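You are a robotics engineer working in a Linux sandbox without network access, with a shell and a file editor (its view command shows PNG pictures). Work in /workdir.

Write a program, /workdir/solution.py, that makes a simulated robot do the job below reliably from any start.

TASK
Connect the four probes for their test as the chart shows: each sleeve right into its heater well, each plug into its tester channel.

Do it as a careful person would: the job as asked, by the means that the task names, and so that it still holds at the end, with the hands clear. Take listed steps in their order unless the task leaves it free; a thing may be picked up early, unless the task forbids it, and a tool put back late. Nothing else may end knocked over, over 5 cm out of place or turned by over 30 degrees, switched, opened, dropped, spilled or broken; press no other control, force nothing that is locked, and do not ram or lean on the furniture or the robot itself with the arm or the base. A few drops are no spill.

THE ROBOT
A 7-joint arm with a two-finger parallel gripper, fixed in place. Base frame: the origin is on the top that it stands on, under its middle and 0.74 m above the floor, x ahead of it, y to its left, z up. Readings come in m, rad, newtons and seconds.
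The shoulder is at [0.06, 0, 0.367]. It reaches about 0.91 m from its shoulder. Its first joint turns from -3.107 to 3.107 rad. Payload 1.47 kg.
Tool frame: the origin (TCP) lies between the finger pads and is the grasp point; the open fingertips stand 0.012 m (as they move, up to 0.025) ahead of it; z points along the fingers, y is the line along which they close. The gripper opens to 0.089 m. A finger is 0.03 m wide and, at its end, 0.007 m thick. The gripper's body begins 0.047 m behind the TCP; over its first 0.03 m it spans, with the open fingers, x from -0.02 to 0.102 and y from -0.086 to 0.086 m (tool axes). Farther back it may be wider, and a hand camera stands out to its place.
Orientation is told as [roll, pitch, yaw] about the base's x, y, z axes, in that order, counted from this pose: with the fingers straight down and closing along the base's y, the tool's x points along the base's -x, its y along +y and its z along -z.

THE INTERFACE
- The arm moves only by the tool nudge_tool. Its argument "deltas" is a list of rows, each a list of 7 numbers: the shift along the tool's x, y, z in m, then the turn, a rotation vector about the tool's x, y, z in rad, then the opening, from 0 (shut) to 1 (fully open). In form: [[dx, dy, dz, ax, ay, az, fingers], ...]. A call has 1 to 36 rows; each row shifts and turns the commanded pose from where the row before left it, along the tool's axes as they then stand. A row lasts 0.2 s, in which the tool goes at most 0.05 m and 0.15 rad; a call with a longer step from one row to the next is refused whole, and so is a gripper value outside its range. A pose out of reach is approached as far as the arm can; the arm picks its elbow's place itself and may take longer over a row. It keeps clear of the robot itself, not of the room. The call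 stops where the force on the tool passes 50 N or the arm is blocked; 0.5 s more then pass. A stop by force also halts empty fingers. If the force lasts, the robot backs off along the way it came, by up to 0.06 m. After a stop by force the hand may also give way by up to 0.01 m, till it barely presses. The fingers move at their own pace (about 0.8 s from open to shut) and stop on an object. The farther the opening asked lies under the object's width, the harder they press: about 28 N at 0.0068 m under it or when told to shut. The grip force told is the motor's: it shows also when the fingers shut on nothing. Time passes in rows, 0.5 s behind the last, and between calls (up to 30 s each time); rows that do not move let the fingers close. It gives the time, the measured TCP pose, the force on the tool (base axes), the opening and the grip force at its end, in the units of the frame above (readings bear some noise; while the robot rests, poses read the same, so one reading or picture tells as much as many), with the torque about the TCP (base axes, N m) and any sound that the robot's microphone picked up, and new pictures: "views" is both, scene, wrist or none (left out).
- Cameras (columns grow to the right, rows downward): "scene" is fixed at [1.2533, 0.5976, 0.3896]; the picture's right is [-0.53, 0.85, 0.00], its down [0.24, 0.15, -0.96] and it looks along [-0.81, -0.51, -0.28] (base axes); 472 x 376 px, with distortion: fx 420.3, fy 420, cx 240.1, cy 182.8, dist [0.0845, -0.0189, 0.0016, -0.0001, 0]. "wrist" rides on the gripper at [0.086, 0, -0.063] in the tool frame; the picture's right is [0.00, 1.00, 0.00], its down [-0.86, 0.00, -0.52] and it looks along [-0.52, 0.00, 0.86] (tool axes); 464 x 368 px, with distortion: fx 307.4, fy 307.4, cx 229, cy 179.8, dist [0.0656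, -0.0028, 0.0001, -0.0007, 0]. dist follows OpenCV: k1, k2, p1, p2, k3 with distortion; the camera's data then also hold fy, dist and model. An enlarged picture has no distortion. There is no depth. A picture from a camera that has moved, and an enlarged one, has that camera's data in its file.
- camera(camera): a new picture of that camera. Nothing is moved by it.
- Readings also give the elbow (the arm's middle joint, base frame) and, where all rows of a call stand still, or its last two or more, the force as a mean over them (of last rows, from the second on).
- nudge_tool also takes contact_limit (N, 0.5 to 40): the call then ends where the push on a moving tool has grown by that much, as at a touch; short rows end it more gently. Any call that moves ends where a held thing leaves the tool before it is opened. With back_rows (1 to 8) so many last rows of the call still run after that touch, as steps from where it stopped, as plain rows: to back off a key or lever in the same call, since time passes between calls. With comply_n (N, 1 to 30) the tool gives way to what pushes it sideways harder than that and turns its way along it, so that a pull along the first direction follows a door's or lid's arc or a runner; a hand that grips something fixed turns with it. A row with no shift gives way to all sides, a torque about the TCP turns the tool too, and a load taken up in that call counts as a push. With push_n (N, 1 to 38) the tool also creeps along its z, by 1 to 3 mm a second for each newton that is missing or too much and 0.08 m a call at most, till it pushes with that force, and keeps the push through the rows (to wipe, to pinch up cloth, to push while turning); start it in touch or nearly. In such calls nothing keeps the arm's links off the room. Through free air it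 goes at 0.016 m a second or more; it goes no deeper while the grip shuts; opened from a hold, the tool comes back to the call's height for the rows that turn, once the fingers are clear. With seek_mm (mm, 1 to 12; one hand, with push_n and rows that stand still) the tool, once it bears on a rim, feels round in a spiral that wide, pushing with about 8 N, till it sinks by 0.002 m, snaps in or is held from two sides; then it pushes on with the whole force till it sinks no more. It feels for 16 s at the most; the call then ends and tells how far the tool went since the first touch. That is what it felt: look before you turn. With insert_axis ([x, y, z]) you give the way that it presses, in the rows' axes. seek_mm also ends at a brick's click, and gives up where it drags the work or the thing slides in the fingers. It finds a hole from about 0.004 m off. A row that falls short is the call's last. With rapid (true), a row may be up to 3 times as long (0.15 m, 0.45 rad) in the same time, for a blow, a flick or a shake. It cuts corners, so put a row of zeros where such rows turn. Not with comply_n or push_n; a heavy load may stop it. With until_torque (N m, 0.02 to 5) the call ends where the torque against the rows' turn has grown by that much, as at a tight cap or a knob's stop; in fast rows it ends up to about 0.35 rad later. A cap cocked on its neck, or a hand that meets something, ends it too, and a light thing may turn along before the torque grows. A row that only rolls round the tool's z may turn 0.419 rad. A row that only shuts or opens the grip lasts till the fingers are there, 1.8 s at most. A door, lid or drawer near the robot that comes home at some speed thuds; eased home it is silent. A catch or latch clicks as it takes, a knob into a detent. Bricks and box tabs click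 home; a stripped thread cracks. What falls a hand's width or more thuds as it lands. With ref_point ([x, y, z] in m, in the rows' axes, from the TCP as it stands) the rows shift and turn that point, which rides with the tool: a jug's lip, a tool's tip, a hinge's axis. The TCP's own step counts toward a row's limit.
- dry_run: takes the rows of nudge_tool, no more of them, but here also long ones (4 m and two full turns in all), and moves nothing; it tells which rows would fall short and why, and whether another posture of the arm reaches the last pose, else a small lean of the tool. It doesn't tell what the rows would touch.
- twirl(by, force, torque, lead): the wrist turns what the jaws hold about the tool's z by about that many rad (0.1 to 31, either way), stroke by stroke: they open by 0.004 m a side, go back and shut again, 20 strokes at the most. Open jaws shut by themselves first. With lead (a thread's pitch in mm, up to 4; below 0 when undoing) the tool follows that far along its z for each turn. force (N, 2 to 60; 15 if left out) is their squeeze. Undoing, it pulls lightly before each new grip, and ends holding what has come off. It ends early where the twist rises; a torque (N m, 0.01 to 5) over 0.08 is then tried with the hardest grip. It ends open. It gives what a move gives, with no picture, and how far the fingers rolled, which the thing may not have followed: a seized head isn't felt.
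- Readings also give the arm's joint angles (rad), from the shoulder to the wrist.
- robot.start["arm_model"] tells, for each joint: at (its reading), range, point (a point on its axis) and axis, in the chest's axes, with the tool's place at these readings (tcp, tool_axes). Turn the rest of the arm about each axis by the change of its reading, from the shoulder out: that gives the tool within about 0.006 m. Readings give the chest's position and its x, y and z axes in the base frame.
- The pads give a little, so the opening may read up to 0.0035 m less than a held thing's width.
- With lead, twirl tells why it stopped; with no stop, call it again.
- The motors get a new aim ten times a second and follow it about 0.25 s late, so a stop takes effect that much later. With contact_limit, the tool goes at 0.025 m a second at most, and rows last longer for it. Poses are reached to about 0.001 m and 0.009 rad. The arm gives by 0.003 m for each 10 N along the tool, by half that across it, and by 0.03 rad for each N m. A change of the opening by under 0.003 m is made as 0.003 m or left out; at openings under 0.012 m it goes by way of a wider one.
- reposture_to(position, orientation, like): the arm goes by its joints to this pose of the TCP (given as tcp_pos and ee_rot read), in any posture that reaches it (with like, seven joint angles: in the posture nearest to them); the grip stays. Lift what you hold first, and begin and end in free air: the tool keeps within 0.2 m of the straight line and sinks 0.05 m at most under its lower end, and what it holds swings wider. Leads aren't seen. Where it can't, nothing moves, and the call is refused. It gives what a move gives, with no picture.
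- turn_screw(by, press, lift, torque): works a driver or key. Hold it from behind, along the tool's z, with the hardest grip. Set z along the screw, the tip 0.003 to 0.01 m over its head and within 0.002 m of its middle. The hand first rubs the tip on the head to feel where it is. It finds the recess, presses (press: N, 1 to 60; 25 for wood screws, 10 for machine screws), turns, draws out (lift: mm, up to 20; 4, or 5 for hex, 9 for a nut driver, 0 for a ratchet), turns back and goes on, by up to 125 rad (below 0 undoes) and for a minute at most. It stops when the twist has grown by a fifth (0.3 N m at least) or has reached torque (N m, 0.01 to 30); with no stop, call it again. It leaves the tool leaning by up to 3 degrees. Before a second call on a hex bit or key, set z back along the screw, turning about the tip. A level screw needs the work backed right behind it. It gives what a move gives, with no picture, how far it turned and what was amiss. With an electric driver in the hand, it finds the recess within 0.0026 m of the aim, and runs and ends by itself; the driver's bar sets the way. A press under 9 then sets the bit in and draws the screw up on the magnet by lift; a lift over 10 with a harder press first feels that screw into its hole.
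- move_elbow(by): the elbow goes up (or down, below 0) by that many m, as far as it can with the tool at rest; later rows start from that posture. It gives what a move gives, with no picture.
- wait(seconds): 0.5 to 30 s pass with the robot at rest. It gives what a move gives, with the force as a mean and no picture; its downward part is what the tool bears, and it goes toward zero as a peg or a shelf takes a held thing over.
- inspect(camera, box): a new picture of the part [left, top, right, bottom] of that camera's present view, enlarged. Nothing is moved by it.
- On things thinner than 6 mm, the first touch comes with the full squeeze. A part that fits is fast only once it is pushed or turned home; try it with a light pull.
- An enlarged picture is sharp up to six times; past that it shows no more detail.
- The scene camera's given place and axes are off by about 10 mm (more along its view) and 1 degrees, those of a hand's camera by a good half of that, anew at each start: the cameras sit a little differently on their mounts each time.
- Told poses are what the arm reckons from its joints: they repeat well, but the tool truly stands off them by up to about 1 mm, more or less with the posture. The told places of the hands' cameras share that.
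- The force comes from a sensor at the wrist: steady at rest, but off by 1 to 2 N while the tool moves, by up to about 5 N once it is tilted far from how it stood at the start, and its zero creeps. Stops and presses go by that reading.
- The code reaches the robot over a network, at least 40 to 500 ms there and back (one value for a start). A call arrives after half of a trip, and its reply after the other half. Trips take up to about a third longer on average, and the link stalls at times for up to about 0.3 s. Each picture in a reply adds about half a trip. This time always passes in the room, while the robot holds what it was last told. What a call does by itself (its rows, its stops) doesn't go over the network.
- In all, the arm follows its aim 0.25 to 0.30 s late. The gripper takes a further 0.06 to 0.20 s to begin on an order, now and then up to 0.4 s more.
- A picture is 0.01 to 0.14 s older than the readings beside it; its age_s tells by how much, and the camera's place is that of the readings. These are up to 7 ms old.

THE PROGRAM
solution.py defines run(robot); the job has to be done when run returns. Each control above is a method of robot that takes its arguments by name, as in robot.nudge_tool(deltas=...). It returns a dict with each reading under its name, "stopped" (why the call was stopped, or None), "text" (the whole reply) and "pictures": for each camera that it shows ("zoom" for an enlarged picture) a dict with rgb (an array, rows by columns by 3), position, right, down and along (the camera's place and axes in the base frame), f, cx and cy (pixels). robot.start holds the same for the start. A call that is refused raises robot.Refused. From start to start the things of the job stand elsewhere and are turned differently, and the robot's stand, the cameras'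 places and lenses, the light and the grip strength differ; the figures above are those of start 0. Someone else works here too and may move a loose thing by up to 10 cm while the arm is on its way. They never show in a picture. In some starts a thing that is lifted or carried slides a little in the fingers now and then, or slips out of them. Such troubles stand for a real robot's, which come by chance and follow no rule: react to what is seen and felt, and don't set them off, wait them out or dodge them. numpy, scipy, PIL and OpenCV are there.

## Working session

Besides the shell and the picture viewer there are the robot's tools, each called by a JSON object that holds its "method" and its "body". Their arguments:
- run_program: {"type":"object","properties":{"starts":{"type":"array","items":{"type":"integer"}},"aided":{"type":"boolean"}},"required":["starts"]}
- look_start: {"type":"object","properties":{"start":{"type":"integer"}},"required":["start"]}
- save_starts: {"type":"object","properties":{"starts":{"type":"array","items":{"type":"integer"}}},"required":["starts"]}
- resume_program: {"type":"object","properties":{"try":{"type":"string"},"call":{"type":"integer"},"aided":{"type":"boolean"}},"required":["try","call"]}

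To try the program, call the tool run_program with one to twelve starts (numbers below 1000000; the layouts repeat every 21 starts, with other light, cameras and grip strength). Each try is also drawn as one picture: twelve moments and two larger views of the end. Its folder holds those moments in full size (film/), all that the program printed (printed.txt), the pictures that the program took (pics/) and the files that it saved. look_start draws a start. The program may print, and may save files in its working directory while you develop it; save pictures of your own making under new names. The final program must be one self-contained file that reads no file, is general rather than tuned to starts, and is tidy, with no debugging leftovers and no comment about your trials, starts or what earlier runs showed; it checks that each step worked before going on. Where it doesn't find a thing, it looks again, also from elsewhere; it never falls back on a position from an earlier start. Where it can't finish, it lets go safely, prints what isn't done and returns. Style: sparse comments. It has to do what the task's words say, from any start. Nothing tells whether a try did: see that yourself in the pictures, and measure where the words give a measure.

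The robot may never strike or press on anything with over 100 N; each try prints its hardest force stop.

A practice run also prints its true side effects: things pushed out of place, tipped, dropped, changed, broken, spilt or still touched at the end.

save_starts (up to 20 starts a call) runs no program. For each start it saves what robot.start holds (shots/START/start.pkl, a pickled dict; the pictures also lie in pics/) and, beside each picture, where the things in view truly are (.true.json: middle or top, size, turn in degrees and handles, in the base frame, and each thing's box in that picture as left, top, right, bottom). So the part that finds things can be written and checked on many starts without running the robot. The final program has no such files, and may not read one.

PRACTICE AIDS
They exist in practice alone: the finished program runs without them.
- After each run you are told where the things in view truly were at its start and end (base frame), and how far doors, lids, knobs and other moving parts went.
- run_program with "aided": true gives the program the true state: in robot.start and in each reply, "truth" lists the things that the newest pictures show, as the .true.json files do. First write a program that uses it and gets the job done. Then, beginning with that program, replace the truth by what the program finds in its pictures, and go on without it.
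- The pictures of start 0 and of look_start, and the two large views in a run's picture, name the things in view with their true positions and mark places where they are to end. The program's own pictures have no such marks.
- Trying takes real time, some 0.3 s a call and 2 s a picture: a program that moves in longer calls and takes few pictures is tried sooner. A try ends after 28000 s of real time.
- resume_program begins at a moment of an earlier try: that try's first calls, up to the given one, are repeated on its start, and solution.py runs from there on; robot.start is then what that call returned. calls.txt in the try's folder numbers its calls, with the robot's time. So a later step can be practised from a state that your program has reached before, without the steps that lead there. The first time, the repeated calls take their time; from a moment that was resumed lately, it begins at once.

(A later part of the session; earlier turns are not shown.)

View /tmp/m.png

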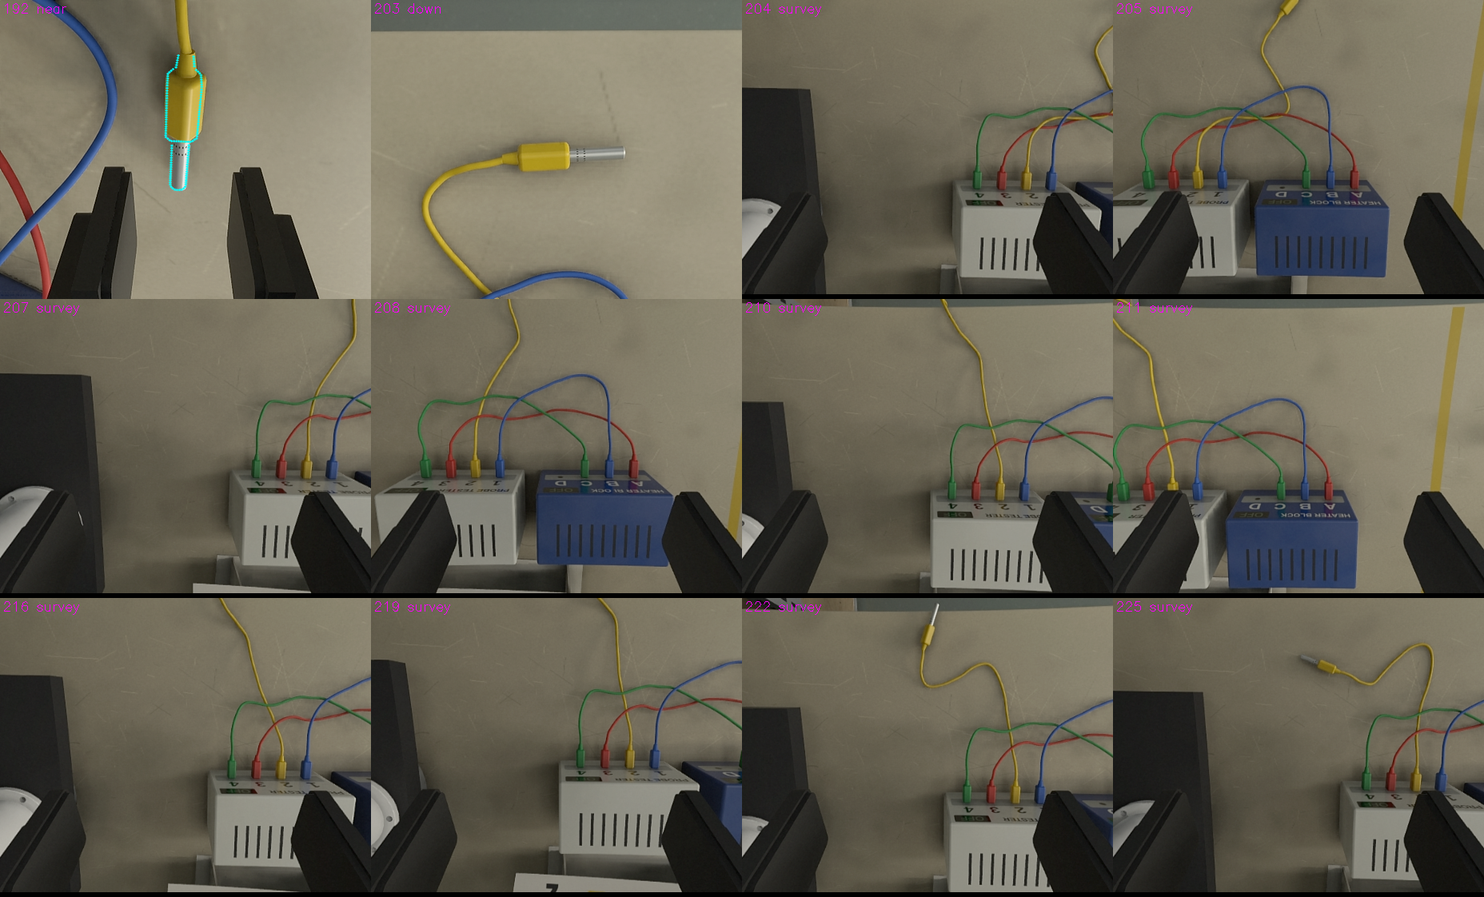

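```bash
cd /workdir; ls; ls dev; wc -l dev/p*.py; cat dev/build.sh; cat dev/ed.py
```

```text
dev
pics
runs
shots
solution.py
start0
base.py
bench.py
brief.py
build.sh
cam.py
col.py
dbg.py
dbg2.py
e1.py
e2.py
e3.py
e4.py
ed.py
expo.py
kind.py
load.py
mkexp.py
mkgrip.py
mkset.py
mont.py
off.py
old_job.py
old_probes.py
p1_core.py
p2_boxes.py
p3_chart.py
p4_probes.py
p5_job.py
setup_quick.py
show.py
sum.sh
t_setup.py
tgrip.py
v17
  298 dev/p1_core.py
  105 dev/p2_boxes.py
   77 dev/p3_chart.py
  278 dev/p4_probes.py
  675 dev/p5_job.py
 1433 total
#!/bin/bash
cd /workdir; cat dev/p[0-9]_*.py "$@" > solution.py; python3 -c "import ast;ast.parse(open('solution.py').read())"; wc -l solution.py
C,B,H,P,J=['dev/'+f for f in ('p1_core.py','p2_boxes.py','p3_chart.py','p4_probes.py','p5_job.py')]
def sub(f,a,b):
    s=open(f).read(); assert s.count(a)==1,(f,a,s.count(a)); open(f,'w').write(s.replace(a,b))
def between(f,a,b,new):
    s=open(f).read(); i=s.index(a); k=s.index(b,i); open(f,'w').write(s[:i]+new+s[k:])
```

```bash
cd /workdir; cat dev/p1_core.py
```

```text
"""Connects four probes between a heater block and a tester, as their chart shows."""
import itertools
from collections import Counter, namedtuple

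import cv2
import numpy as np
from scipy import ndimage
from scipy.optimize import least_squares
from scipy.spatial import cKDTree
from scipy.spatial.transform import Rotation

deg = np.radians
UP = np.array([0.0, 0.0, 1.0])
FINGERS_DOWN = np.diag([-1.0, 1.0, -1.0])
FULL_GAP, CRUISE = 0.089, 0.16
HOLE_PITCH, HOLE_Z = 0.04, 0.045
BENCH_HALF, BENCH_DEPTH = 0.5, 0.305
COLOURS, KINDS = ("red", "blue", "green", "yellow"), ("sleeve", "plug")
HANDLE_LENGTH, HANDLE_HALF, CHAMFER, RELIEF = 0.030, 0.0065, 0.0022, 0.009
METAL_LENGTH = {"sleeve": 0.032, "plug": 0.0137}
METAL_RADIUS = {"sleeve": 0.00375, "plug": 0.0016}
LEAD_LENGTH = 0.39
EDGEWISE = 0.016  # A wider grip holds the square handle by two opposite edges.
FINGERTIP, FINGER_HALF, FINGER_THICK = 0.0255, 0.015, 0.007
LEAN, GRIP_BACK, GRIP_REACH, HOVER, CARRY = deg(6), 0.020, 0.0185, 0.06, 0.09


class Setback(Exception):
    """A step that did not work."""


def unit(v):
    return v / np.linalg.norm(v)


def wrap(angle):
    return (angle + np.pi) % (2 * np.pi) - np.pi


def level(heading):
    return np.array([np.cos(heading), np.sin(heading), 0.0])


def turn(vector):
    return cv2.Rodrigues(np.asarray(vector, float))[0]


def turn_of(matrix):
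    return Rotation.from_matrix(matrix).as_rotvec()


def attitude(heading, lean=0.0, roll=0.0):
    """Tool axes: the camera looks toward heading, the hand leans back by lean and to the right by roll."""
    return turn([0, 0, heading]) @ turn([roll, 0, 0]) @ turn([0, -lean, 0]) @ FINGERS_DOWN


def heading_of(rot):
    return np.arctan2(-rot[0, 1], rot[1, 1])


def at_height(point, z):
    return np.array([point[0], point[1], z])


def raised(point, z):
    return at_height(point, max(point[2], z))


class Chain:
    """Kinematics of the arm."""

    def __init__(self, start):
        model, chest = start["arm_model"], np.array(start["chest position"])
        self.zero, self.range = np.array(model["at"]), np.array(model["range"])
        self.points, self.axes = np.array(model["point"]) + chest, np.array(model["axis"])
        self.tcp, self.frame = np.array(model["tcp"]) + chest, np.array(model["tool_axes"]).T

    def forward(self, joints):
        rot, shift, points, axes = np.eye(3), np.zeros(3), [], []
        for point, axis, angle in zip(self.points, self.axes, joints - self.zero):
            points.append(rot @ point + shift)
            axes.append(rot @ axis)
            rot = rot @ turn(axis * angle)
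            shift = points[-1] - rot @ point
        tcp, axes = rot @ self.tcp + shift, np.array(axes)
        return tcp, rot @ self.frame, np.vstack([np.cross(axes, tcp - np.array(points)).T, axes.T])

    def bearing(self, pos):
        return np.arctan2(pos[1] - self.points[0, 1], pos[0] - self.points[0, 0])

    def solve(self, pos, rot):
        """Joint angles with the elbow up, or None where the pose is not comfortably reached."""
        bearing = self.bearing(pos)
        joints = np.array([bearing, 0.5, 0.0, 2.0, 0.0, 0.8, wrap(bearing - np.pi - heading_of(rot))])
        free = [0, 1, 3, 4, 5, 6]
        for _ in range(25):
            tcp, frame, jac = self.forward(joints)
            error = np.r_[pos - tcp, cv2.Rodrigues(rot @ frame.T)[0].ravel()]
            if np.abs(error).max() < 5e-4:
                inside = (joints > self.range[:, 0] + 0.06) & (joints < self.range[:, 1] - 0.06)
                return joints if inside.all() and 0.62 < joints[3] < 3.05 else None
            jac = jac[:, free]
            step = np.linalg.solve(jac.T @ jac + 1e-4 * np.eye(6), jac.T @ error)
            joints[free] += step * min(1.0, 0.5 / np.abs(step).max())
        return None


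class Arm:
    """Absolute moves on top of the relative rows."""

    def __init__(self, robot):
        self.robot, self.chain, self.snaps = robot, Chain(robot.start), 0
        self.read(robot.start)
        self.aim, self.aim_rot, self.opening = self.pos, self.rot, self.gap

    def read(self, reply):
        self.reply = reply #D
        self.pos = np.array(reply["tcp_pos"])
        self.rot = Rotation.from_euler("xyz", reply["ee_rot"]).as_matrix() @ FINGERS_DOWN
        self.gap, self.joints = reply["finger_gap"], np.array(reply["joint angles"])
        self.wrench = np.array([reply["contact_force"], reply["torque"]])
        self.stopped = reply["stopped"]
        self.snaps += "snap" in reply["text"]

    def rows(self, pos, rot, step):
        shift, spin = pos - self.aim, turn_of(self.aim_rot.T @ rot)
        count = int(max(1, np.ceil(np.linalg.norm(shift) / step), np.ceil(np.linalg.norm(spin) / 0.13)))
        fingers = min(1.0, self.opening / FULL_GAP)
        frames = [self.aim_rot @ turn(spin * i / count) for i in range(count)]
        return [[float(v) for v in (*(frame.T @ shift / count), *(spin / count), fingers)] for frame in frames]

    def move(self, pos=None, rot=None, opening=None, step=0.04, rest=0, **options):
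        """Goes straight to a pose; tells whether it got there."""
        pos = self.aim if pos is None else np.array(pos, float)
        rot = self.aim_rot if rot is None else rot
        self.opening = self.opening if opening is None else opening
        rows = self.rows(pos, rot, step)
        rows += [[0.0] * 6 + rows[-1][6:]] * rest
        options = {name: value for name, value in options.items() if value is not None}
        for i in range(0, len(rows), 36):
            self.read(self.robot.nudge_tool(deltas=rows[i:i + 36], **options))
            if self.stopped:
                break
        there = (not self.stopped and "push_n" not in options and np.linalg.norm(self.pos - pos) < 0.004
                 and np.linalg.norm(turn_of(self.rot @ rot.T)) < 0.03)
        if not there:
            pos, rot = self.pos, self.rot
        elif rest:
            pos, rot = (pos + self.pos) / 2, turn(turn_of(self.rot @ rot.T) / 2) @ rot
        self.aim, self.aim_rot = pos, rot
        return there

    def give(self, shift, spin=np.zeros(3), lever=np.zeros(3)):
        """A small step in contact, turning about the point at lever from the TCP."""
        self.move(self.aim + shift + lever - turn(spin) @ lever, turn(spin) @ self.aim_rot, step=0.003, rest=1)

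    def repose(self, pos, rot):
        """Goes through free air to a pose, in the posture with the elbow up."""
        joints = self.chain.solve(pos, rot)
        if joints is None:
            return False
        angles = Rotation.from_matrix(rot @ FINGERS_DOWN).as_euler("xyz")
        try:
            self.read(self.robot.reposture_to(position=[float(v) for v in pos], orientation=angles.tolist(),
                                              like=joints.tolist()))
        except self.robot.Refused:
            return False
        self.aim, self.aim_rot = self.pos, self.rot
        return np.linalg.norm(self.pos - pos) < 0.01

    def spin_to(self, pos, rot, joints):
        """The change of heading to that pose on the way that the last joint's range allows."""
        rough = self.chain.bearing(pos) - joints[6] - self.chain.bearing(self.aim) + self.joints[6]
        return rough + wrap(heading_of(rot) - heading_of(self.aim_rot) - rough)

    def sweep(self, pos, rot, **options):
        """Like move, but turns the long way round where it has to."""
        joints = self.chain.solve(pos, rot)
        spin = 0.0 if joints is None else self.spin_to(pos, rot, joints)
        if abs(spin) > 2.5 and not self.move((self.aim + pos) / 2, turn([0, 0, spin / 2]) @ self.aim_rot, **options):
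            return False
        return self.move(pos, rot, **options)

    def fly(self, pos, rot, opening=None):
        """Takes the empty hand over the things to a pose; tells whether it got there."""
        joints = self.chain.solve(pos, rot)
        if joints is None:
            return False
        if self.aim[2] < CRUISE - 0.01:
            self.move(at_height(self.aim, CRUISE))
        # Folded up, the arm swings its elbow about in long turns unless it goes by its joints.
        if max(joints[3], self.joints[3]) > 2.8 and np.abs(joints - self.joints)[[0, 6]].max() > 0.9:
            self.move(raised(self.aim, CRUISE + 0.07))
            self.repose(raised(pos, CRUISE + 0.07), rot)
        there = self.sweep(raised(pos, CRUISE), rot, opening=opening, step=0.048)
        if not there or np.abs(self.joints - joints)[[0, 2, 6]].max() > 0.4:
            there = self.repose(raised(pos, CRUISE), rot) or there
        return there and self.move(pos, rot, rest=1)


class View:
    """A picture with its camera; mount holds the turn and shift by which the told camera is off."""

    def __init__(self, picture, mount):
        self.rgb, self.mount = np.ascontiguousarray(picture["rgb"]), mount
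        self.height, self.width = self.rgb.shape[:2]
        self.told_pos = np.array(picture["position"], float)
        u, _, v = np.linalg.svd(np.array([picture["right"], picture["down"], picture["along"]], float))
        self.told_axes = u @ v
        self.focal = np.array([picture["f"], picture.get("fy", picture["f"])])
        self.middle = np.array([picture["cx"], picture["cy"]])
        self.dist = np.array(picture.get("dist", np.zeros(5)), float)

    @property
    def pose(self):
        return self.pos, self.axes.T

    @property
    def pos(self):
        return self.told_pos + self.mount[3:] @ self.told_axes

    @property
    def axes(self):
        return turn(self.mount[:3]) @ self.told_axes

    def bend(self, xy):
        k1, k2, p1, p2, k3 = self.dist
        x, y = xy[..., 0], xy[..., 1]
        r2 = np.minimum(x * x + y * y, 2.0)
        gain = 1 + r2 * (k1 + r2 * (k2 + r2 * k3))
        return np.stack([x * gain + 2 * p1 * x * y + p2 * (r2 + 2 * x * x),
                         y * gain + p1 * (r2 + 2 * y * y) + 2 * p2 * x * y], -1)

    def project(self, points):
        local = (np.asarray(points) - self.pos) @ self.axes.T
        return self.bend(local[..., :2] / np.maximum(local[..., 2:], 1e-3)) * self.focal + self.middle

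    def rays(self, pixels):
        bent = (np.asarray(pixels, float) - self.middle) / self.focal
        xy = bent
        for _ in range(6):
            xy = xy + bent - self.bend(xy)
        return np.concatenate([xy, np.ones_like(xy[..., :1])], -1) @ self.axes

    def on_plane(self, pixels, point, normal=UP):
        rays = self.rays(pixels)
        return self.pos + rays * (((point - self.pos) @ normal) / (rays @ normal))[..., None]

    def scale(self, point):
        return self.focal[0] / ((point - self.pos) @ self.axes[2])

    def inside(self, pixels, margin=0):
        return ((pixels >= margin) & (pixels <= [self.width - 1 - margin, self.height - 1 - margin])).all(-1)

    def sample(self, points, image=None):
        return lookup(self.rgb if image is None else image, self.project(points))


def lookup(image, pixels):
    grid = np.asarray(pixels, np.float32)
    flat = grid if grid.ndim == 3 else grid.reshape(1, -1, 2)
    values = cv2.remap(image, flat[..., 0], flat[..., 1], cv2.INTER_LINEAR, borderMode=cv2.BORDER_CONSTANT)
    return values.reshape(grid.shape[:-1] + image.shape[2:])


class Eye:
    """The wrist camera."""

    def __init__(self, robot, arm):
        self.robot, self.arm, self.mount = robot, arm, np.zeros(6)
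        self.plain = View(robot.start["pictures"]["wrist"], self.mount)
        self.offset = arm.rot.T @ (self.plain.told_pos - arm.pos)
        self.tilt = self.plain.told_axes @ arm.rot

    def foresee(self, pos, rot):
        """The camera as it would stand with the tool at that pose."""
        self.plain.told_pos, self.plain.told_axes = pos + rot @ self.offset, self.tilt @ rot.T
        return self.plain

    def tool_for(self, rot, target, distance, row=0.0):
        """Tool position that shows target at that distance, row radians below the picture's middle."""
        axes = self.tilt @ rot.T
        return target - distance * (np.cos(row) * axes[2] + np.sin(row) * axes[1]) - rot @ self.offset

    def look(self, points=None, margin=10):
        """A picture, enlarged around the points if there are any."""
        if points is None:
            return View(self.robot.camera(camera="wrist")["pictures"]["wrist"], self.mount)
        plain = self.foresee(self.arm.pos, self.arm.rot)
        pixels, size = plain.project(points).reshape(-1, 2), np.array([plain.width, plain.height])
        low, high = pixels.min(0) - margin, pixels.max(0) + margin
        span = size * np.clip(((high - low) / size).max(), 1 / 6, 1)
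        if span[0] > 0.85 * size[0]:
            return self.look()
        corner = np.clip((low + high - span) / 2, 0, size - span)
        box = [int(round(v)) for v in (*corner, *(corner + span))]
        return View(self.robot.inspect(camera="wrist", box=box)["pictures"]["zoom"], self.mount)
```

```bash
cd /workdir; sed -n 1,340p dev/p5_job.py
```

```text
Grip = namedtuple("Grip", "pos rot opening point heading behind")
HANDLE_GAP, LEAD_GAP = (0.005, 0.0195), (0.0015, 0.0075)
HEMMED, STROKE = 0.075, 0.06
# Solids by two corners: the chart and the shelf in the bench's terms; the robot's plate, column and post.
ROOM = ((-0.4, -0.4, 0), (0.4, -0.09, 0.37)), ((0.52, 0.28, 0), (1, 1, 1))
STAND = ((-0.1, -0.1, 0), (0.142, 0.215, 0.1)), ((0, -0.08, 0), (0.135, 0.08, 0.45)), ((-0.2, 0.1, 0), (0, 0.24, 1))


def hand_points(opening):
    """Points that fill the fingers, the gripper and its camera, in the tool's axes."""
    half = opening / 2
    blocks = ((-0.014, 0.014, half + FINGER_THICK, 0.005, FINGERTIP), (-0.016, 0.016, half + 0.018, -0.02, 0.005),
              (-0.019, 0.019, half + 0.036, -0.044, -0.02), (-0.019, 0.019, half + 0.0505, -0.08, -0.044),
              (0.02, 0.11, 0.045, -0.1, -0.045), (-0.04, 0.04, 0.055, -0.2, -0.08))
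    return np.vstack([np.stack(np.meshgrid(np.linspace(x0, x1, 4), np.linspace(-y, y, 5), np.linspace(z0, z1, 6)), -1)
                      .reshape(-1, 3) for x0, x1, y, z0, z1 in blocks])


def gap_to(points, low, high):
    return np.linalg.norm(points - np.clip(points, low, high), axis=1).min()


def grip_pose(point, rot, opening, floor):
    """Tool position that has the point between the fingers, their lowest corner no lower than floor."""
    lowest = (point[2] + FINGERTIP * rot[2, 2] - FINGER_HALF * abs(rot[2, 0])
              - (opening / 2 + FINGER_THICK) * abs(rot[2, 1]))
    return point - rot[:, 2] * max(GRIP_REACH, (lowest - floor) / rot[2, 2])


def other_kind(kind):
    return KINDS[1 - KINDS.index(kind)]


def apart(points, point):
    return np.linalg.norm((points - point)[..., :2], axis=-1)


def flat(points, origin, heading):
    """Distances along a heading and across it."""
    return np.abs((points - origin) @ np.array([level(heading), level(heading + np.pi / 2)]).T).T


class Station:
    """The arm, its camera and the fixed things: finds the boxes and reads the chart."""

    def __init__(self, robot):
        self.arm = Arm(robot)
        self.eye = Eye(robot, self.arm)
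        self.boxes, self.wiring, self.placed, self.bench = {}, {}, set(), None

    def look_at(self, target, heading, lean, distance, row=0.0, points=None, margin=10):
        """A picture of the target from that side, or None where the arm cannot go there."""
        rot = attitude(heading, lean)
        pos = self.eye.tool_for(rot, target, distance, row)
        return self.eye.look(points, margin) if self.arm.fly(pos, rot, FULL_GAP) else None

    def set_up(self):
        self.arm.move([self.arm.pos[0], max(self.arm.pos[1], 0.1), 0.4], opening=FULL_GAP)
        for heading, y, x in itertools.product(deg([-90, -60, -120]), (0.27, 0.37, 0.17), (0.55, 0.4, 0.66)):
            if self.arm.fly(np.array([x, y, 0.27]), attitude(heading, deg(25))):
                self.boxes.update({kind: box for kind, (box, _) in find_boxes(self.eye.look()).items()})
            if len(self.boxes) == 2:
                labels = self.measure_boxes()
                if labels:
                    return self.read_chart(labels)
                self.boxes, self.eye.mount[:] = {}, 0
        raise Setback("the holes of the heater and the tester were not found")

    def view_holes(self, kind):
        """Sightings of a box's holes that agree, from several sides, and the labels over the holes."""
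        box, rows, agreed, labels = self.boxes[kind], [], [], None
        face = box.corners((-0.08, 0, HOLE_Z - 0.01), (0.08, 0, HOLE_Z + 0.045))
        for aside, lean, distance in ((0, 25, 0.26), (-35, 10, 0.24), (0, -5, 0.3), (35, 10, 0.24), (0, 10, 0.18),
                                      (15, 35, 0.22), (-15, 0, 0.2), (-20, 30, 0.3), (20, 15, 0.3)):
            view = self.look_at(box.middle, box.heading + deg(aside), deg(lean), distance, 0.0, face, 6)
            found = view and find_boxes(view).get(kind)
            if found:
                rows.append((view, *found))
                middle = np.median([row[1].middle for row in rows], 0)
                agreed = [row for row in rows if np.linalg.norm(row[1].middle - middle) < 0.015]
                labels = next((l for l in (read_labels(*row[:2]) for row in agreed) if l is not None), None)
            if len(agreed) >= 5 and labels is not None:
                break
        return [(view, kind, pixels) for view, _, pixels in agreed], labels if len(agreed) >= 3 else None

    def measure_boxes(self):
        """Places the boxes and the camera exactly; gives the labels of the holes, or None if it failed."""
        sightings, labels = [], {}
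        for kind in KINDS:
            seen, labels[kind] = self.view_holes(kind)
            if labels[kind] is None:
                return None
            sightings += seen
        miss = calibrate(self.boxes, sightings, self.eye.mount)
        say("rms", round(miss * 1000, 2), len(sightings), self.eye.mount, [(b.middle, round(wrap(b.heading), 4)) for b in self.boxes.values()]) #D
        self.bench = Box((self.boxes["sleeve"].middle + self.boxes["plug"].middle) / 2, self.boxes["sleeve"].heading)
        return labels if miss < 0.001 else None

    def read_chart(self, labels):
        """Reads the chart from one side after another until two readings agree."""
        bench, readings = self.bench, []
        across, up = np.meshgrid(np.arange(-0.42, 0.42, 0.001), np.arange(0.2, -0.2, -0.001))
        sheet = bench.at(0, -0.2, 0.17) + across[..., None] * bench.right + up[..., None] * (0.87 * UP + 0.5 * bench.inward)
        for right, (lean, distance) in itertools.product((0, 0.1, -0.1, 0.2, -0.2), ((30, 0.5), (18, 0.46), (35, 0.56))):
            view = self.look_at(bench.at(right, -0.18, 0.17), bench.heading, deg(lean), distance, deg(-3))
            wiring = view and read_chart(view.sample(sheet), labels)
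            say("chart", wiring and list(wiring.values())) #D
            if wiring and wiring in readings:
                self.wiring = wiring
                return
            readings.append(wiring)
        raise Setback("the chart could not be read")

    def home(self, key):
        """An end as it sits when it is right in its hole."""
        box = self.boxes[key[1]]
        return End(*key, box.holes[self.wiring[key]], turn(box.heading * UP))

    def clear_of_boxes(self, point, distance):
        return point - self.bench.inward * max(0.0, distance - self.bench.local(point)[1])

    def sight(self, view):
        solids = [box.corners((-0.1, -0.11, 0), (0.1, 0.004, 0.118)) for box in self.boxes.values()]
        solids += [Box(self.home(key).front, self.bench.heading).corners((-0.009, 0, 0.036), (0.009, 0.036, 0.054))
                   for key in self.placed]
        return Sight(view, self.bench, solids)

    def clearance(self, pos, rot, opening, own=None):
        """How near the hand would come to the boxes, the chart, the shelf, the robot and the ends in their holes."""
        points = pos + hand_points(opening) @ rot.T
        gaps = [gap_to(box.local(points), (-0.096, -0.11, 0), (0.096, 0, 0.115)) for box in self.boxes.values()]
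        gaps += [gap_to(self.bench.local(points), *solid) for solid in ROOM] + [gap_to(points, *solid) for solid in STAND]
        gaps += [gap_to(Box(self.home(key).front, self.bench.heading).local(points), (-0.007, 0, 0), (0.007, 0.045, 0.052))
                 for key in self.placed - {own}]
        return min(gaps)

    def allows(self, pos, rot, opening):
        """The joint angles for a pose that is clear and can be reached from above, else None."""
        if min(self.clearance(pos + rise * UP, rot, opening) for rise in (0, 0.03)) < 0.003:
            return None
        above = self.arm.chain.solve(pos + HOVER * UP, rot)
        return None if above is None or abs(above[6]) > 2.96 else self.arm.chain.solve(pos, rot)


class Job(Station):
    """Takes the ends to their holes, and shifts those that cannot be taken where they lie."""

    def __init__(self, robot):
        super().__init__(robot)
        self.sights, self.loose, self.proud = [], {}, {}
        self.setbacks, self.used, self.stuck, self.missed, self.last = Counter(), Counter(), set(), [], None
        self.random = np.random.default_rng(0)

    def survey(self):
        """Looks over the table in front of the boxes and notes the loose ends."""
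        self.sights, self.loose = [], {}
        shift = self.random.uniform(-1, 1, 2) * min(0.06, 0.02 * sum(self.setbacks.values()))
        for x in (0.33, 0.66):
            middle = self.bench.at(0, 0.17 + shift[1], 0)
            view = self.look_at(np.array([x + shift[0], middle[1], 0]), self.bench.heading, deg(-20), 0.44, deg(-9))
            if view:
                tag(f"survey") #D
                self.sights.append(self.sight(view))
        for end, sight in sorted(((e, s) for s in self.sights for e in s.ends), key=lambda pair: -pair[0].match):
            key = end.colour, end.kind
            if key not in self.placed and key not in self.loose:
                self.loose[key] = end, sight
        say("loose", *[f"{k[0][0]}{k[1][0]}({e.front[0]*1000:.0f},{self.bench.local(e.front)[1]*1000:.0f},{np.degrees(e.heading):.0f})" for k, (e, _) in self.loose.items()]) #D

    def look_down(self, point):
        """A sight of the table round a point, from as nearly straight above as the arm reaches, or None."""
        patch = at_height(point, 0) + np.array([[0.085, 0.085, 0], [-0.085, -0.085, 0]])
        for inward, aside, distance in itertools.product((0, 0.05, -0.06, 0.1, 0.17), (0, -60, -90), (0.29, 0.4)):
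            rot = attitude(self.bench.heading + deg(aside), deg(-20))
            above = self.clear_of_boxes(at_height(point, 0), 0.06) - inward * level(self.arm.chain.bearing(point))
            pos = self.eye.tool_for(rot, above, distance, deg(-11))
            joints = self.arm.chain.solve(pos, rot)
            fine = joints is not None and joints[3] < 2.9 and self.clearance(pos, rot, FULL_GAP) > 0.02
            if fine and self.arm.fly(pos, rot, FULL_GAP):
                view = self.eye.look(patch, 0)
                tag("down") #D
                return self.sight(view)
        return None

    def handle_grips(self, end, sight, flips=(0, 1)):
        """Yields (grip, whether the end can go to its hole in that grip), the best first."""
        others = np.vstack([spots for colour, spots in sight.spots.items() if colour != end.colour])
        own = sight.spots[end.colour]
        leads = np.vstack([others, own[flat(own, end.front, end.heading)[1] > 0.012]])
        along, across = flat(others, end.middle, end.heading)
        over = others[(along < 0.014) & (across < 0.004)]
        bodies, options = sight.bodies_beside(end), []
        for skew, flip, roll, back, slack in itertools.product(
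                deg([0, -10, 10, -20, 20]), flips, deg([0, -10, 10, -18, 18]), (GRIP_BACK, 0.031, 0.003), (0.014, 0.007)):
            heading, point = end.heading + skew + np.pi * flip, end.at(-back)
            opening = 2 * HANDLE_HALF + slack + HANDLE_LENGTH * abs(np.sin(skew)) + 0.005 * abs(roll)
            aside = point + level(heading + np.pi / 2) * np.tan(roll) * point[2]

            def meets(points, margin):
                along, across = flat(points, aside, heading)
                return ((along < FINGER_HALF + margin) & (across < opening / 2 + FINGER_THICK + margin)).any()

            if meets(over, 0.002) or meets(bodies, HANDLE_HALF):
                continue
            floor = 0.0048 if meets(leads, 0.001) else 0.0012 - 0.003 * abs(roll)
            rot = attitude(heading, 0 if flip else LEAN + np.clip(end.pitch, 0, 0.3), roll)
            pos = grip_pose(point, rot, opening, floor)
            depth = FINGERTIP - np.linalg.norm(pos - point)
            if depth > -0.0015:
                fit = not flip and back == GRIP_BACK and depth > 0.0015 and abs(roll) < deg(12)
                cost = abs(skew) + abs(roll) + (0.014 - slack) * 10 + (floor > 0.002) * 0.3 + (not fit) * 1.5
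                options.append((cost, Grip(pos, rot, opening, point, heading - np.pi * flip, back), fit, flip))
        for _, grip, fit, flip in sorted(options, key=lambda option: option[0]):
            joints = self.allows(grip.pos, grip.rot, grip.opening)
            if joints is not None and (flip or joints[6] < 2.3):
                facing = wrap(self.arm.chain.bearing(grip.pos) - np.pi - self.bench.heading)
                yield grip, fit and abs(joints[6] - facing) < deg(165)

    def lead_grip(self, key, sight, near=None):
        """A grip on a free stretch of the lead that lies on the table, as near to that end as can be, or None."""
        points, end, other = sight.leads[key[0]], self.loose.get(key, [None])[0], self.partner(key)
        good = np.ones(len(points), bool) if near is None else apart(points, near) < 0.07
        for point in self.missed[-3:]:
            good &= apart(points, point) > 0.025
        if other and (other.colour, other.kind) in self.placed:
            good &= apart(points, other.front) > 0.14
        if not good.any():
            return None
        origin = end.front if end else other.front if other else points[0]
        behind = apart(points, origin) if end else LEAD_LENGTH + 0.07 - apart(points, origin)
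        others = np.vstack([spots for colour, spots in sight.spots.items() if colour != key[0]])
        rank = np.abs(behind - 0.06) + self.random.uniform(0, 0.02 * self.setbacks[key] + 1e-4, len(points))
        for i in np.flatnonzero(good)[np.argsort(rank[good])][::2]:
            stretch = points[apart(points, points[i]) < 0.014]
            point = stretch.mean(0)
            way = np.linalg.svd(stretch - point, full_matrices=False)[2][0]
            way *= np.sign(way @ (origin - point if end else point - origin)) or 1
            heading = np.arctan2(way[1], way[0])
            own = sight.spots[key[0]]
            along, across = flat(np.vstack([others, own[flat(own, point, heading)[1] > 0.0065]]), point, heading)
            if len(stretch) < 15 or ((along < FINGER_HALF + 0.002) & (across < 0.017)).any():
                continue
            for flip in (0, 1):
                pos, rot = at_height(point, FINGERTIP - 0.001), attitude(heading + np.pi * flip)
                joints = self.allows(pos, rot, 0.022 if near is None else 0.016)
                if joints is not None and abs(joints[6]) < 2.4:
                    return Grip(pos, rot, 0.016, point, heading, behind[i])
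        return None

    def partner(self, key):
        """The other end of the same probe, if it is known."""
        other = key[0], other_kind(key[1])
        return self.home(other) if other in self.placed else self.loose.get(other, [None])[0]

    def landing(self, key, grip, towed):
        """(Cost, tool pose) for laying the gripped probe down with its end free, in reach and turned right, or None.

        A towed end, far along the lead, is also drawn some way toward the grip.
        """
        busy = [s.spots[colour] for s in self.sights for colour in COLOURS if colour != key[0]]
        busy += [e.at(np.linspace(0, METAL_LENGTH[e.kind], 5)) for k, (e, _) in self.loose.items() if k[0] != key[0]]
        busy = cKDTree(np.vstack(busy + [[[9, 9, 9]]])[:, :2])
        other, chain = self.partner(key), self.arm.chain
        right, out, spin = (v.ravel() for v in np.meshgrid(
            np.arange(-0.4, 0.4, 0.015), np.arange(0.1, 0.26, 0.015), deg(np.arange(-90, 91, 15))))
        fronts = at_height(self.bench.middle, 0) + np.outer(right, self.bench.right) - np.outer(out, self.bench.inward)
        ways = np.array([level(grip.heading + s) for s in spin])
        ahead = min(grip.behind, 0.12)
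        points = fronts - ways * ahead
        line = fronts[:, None] + ways[:, None] * np.linspace(-0.05, 0.02, 8)[:, None]
        room = busy.query(line[..., :2])[0].min(1)
        travel = apart(points, grip.point)
        sideways = np.abs(np.cross(ways, points - grip.point)[:, 2])
        cost = (travel + 0.06 * np.abs(spin) + 8 * np.maximum(0.03 + 0.05 * ahead - room, 0)
                + 4 * ahead * (sideways + ahead * np.abs(spin)))
        if towed:
            distance = apart(grip.point, towed.front)
            cost += 3 * np.maximum(min(distance - 0.12, 0.08) + distance - apart(points, towed.front), 0)
            cost += 2 * np.maximum(0.15 - self.bench.local(points)[:, 1], 0) * (distance > 0.15)
        cost += self.random.uniform(0, 0.05 * self.setbacks[key] + 1e-4, len(cost))
        good = (apart(fronts, chain.points[0]) < 0.69) & (fronts[:, 0] > 0.22) & (travel + 0.05 * np.abs(spin) > 0.03)
        good &= np.abs(self.bench.local(points)[:, 1] - 0.17) < 0.1
        if other:
            span = apart(points, other.at(-0.09))
            cost += 0.15 * (1 - (ways * (points - other.at(-0.09))).sum(1) / span)
            if (other.colour, other.kind) in self.placed:
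                good &= span < LEAD_LENGTH - 0.06 - grip.behind
        bearing = chain.bearing(points.T)
        last = wrap(bearing - np.pi - grip.heading - spin)
        good &= (last > -2.85) & (last < 1.0)
        good &= np.abs(chain.solve(grip.pos, grip.rot)[6] + bearing - chain.bearing(grip.pos) - spin) < 2.9
        cost += 0.1 * np.maximum(np.abs(last + 1.0) - 1.55, 0)
        for i in np.flatnonzero(good)[np.argsort(cost[good])][:400]:
            twist = turn(spin[i] * UP)
            pos, rot = at_height(points[i], grip.point[2]) + twist @ (grip.pos - grip.point), twist @ grip.rot
            again = at_height(fronts[i] - ways[i] * GRIP_BACK, 0.028)
            poses = (again, attitude(grip.heading + spin[i], LEAN), 0.04), (pos, rot, 0.025)
            if all(self.allows(*pose) is not None for pose in poses):
                say("  landing", fronts[i], np.degrees([grip.heading + spin[i], spin[i]]), "room", room[i], "behind", grip.behind) #D
                return cost[i] + 0.5 * abs(rot[2, 1]), (pos, rot)
        return None

    def hover(self, grip):
        if not self.arm.fly(grip.pos + HOVER * UP, grip.rot, grip.opening):
            raise Setback("the arm did not get there")

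    def close(self, grip, least, most):
        """Comes down on a grip and shuts the fingers on something of about the right width."""
        arm = self.arm
        arm.move(grip.pos + 0.025 * UP, grip.rot, grip.opening, contact_limit=8, step=0.005, rest=1)
        if not arm.stopped:
            arm.move(grip.pos, grip.rot, contact_limit=4, step=0.002)
        say("  down", (arm.pos - grip.pos) * 1000, arm.stopped and arm.stopped[:30], arm.wrench[0]) #D
        if np.linalg.norm(arm.pos - grip.pos) > 0.0055:
            raise Setback("something is in the fingers' way")
        arm.move(opening=0, rest=3)
        say("  gap", arm.gap) #D
        if not least < arm.gap < most:
            arm.move(opening=grip.opening, rest=2)
            raise Setback("the fingers did not close on it")

    def carry(self, pos, rot, limit=10, **options):
        """Moves what is held, gently, and sees that it still is; tells whether it got there."""
        gap = self.arm.gap
        there = self.arm.sweep(pos, rot, **{"step": 0.01, "contact_limit": limit, **options})
        if not there: say("  short", (self.arm.pos - pos) * 1000, self.arm.wrench[0], self.arm.stopped and self.arm.stopped[:60]) #D
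        if self.arm.gap < 0.6 * gap:
            say("  LOST", gap, self.arm.gap, self.arm.pos, self.arm.stopped) #D
            raise Setback("it slipped out of the fingers")
        return there

    def bring_over(self, pos, rot):
        """Lifts what is held and takes it over pos, turning it only well clear of the boxes."""
        here, facing = at_height(self.arm.aim, CARRY), self.arm.aim_rot
        near, far = self.clear_of_boxes(here, 0.09), self.clear_of_boxes(at_height(pos, CARRY), 0.09)
        for place, frame in ((here, facing), (near, facing), (far, rot), (at_height(pos, CARRY), rot)):
            moves = np.linalg.norm(place - self.arm.aim) > 0.003 or np.linalg.norm(turn_of(frame @ self.arm.rot.T)) > 0.03
            if moves and not self.carry(place, frame):
                raise Setback("its lead is caught")
```

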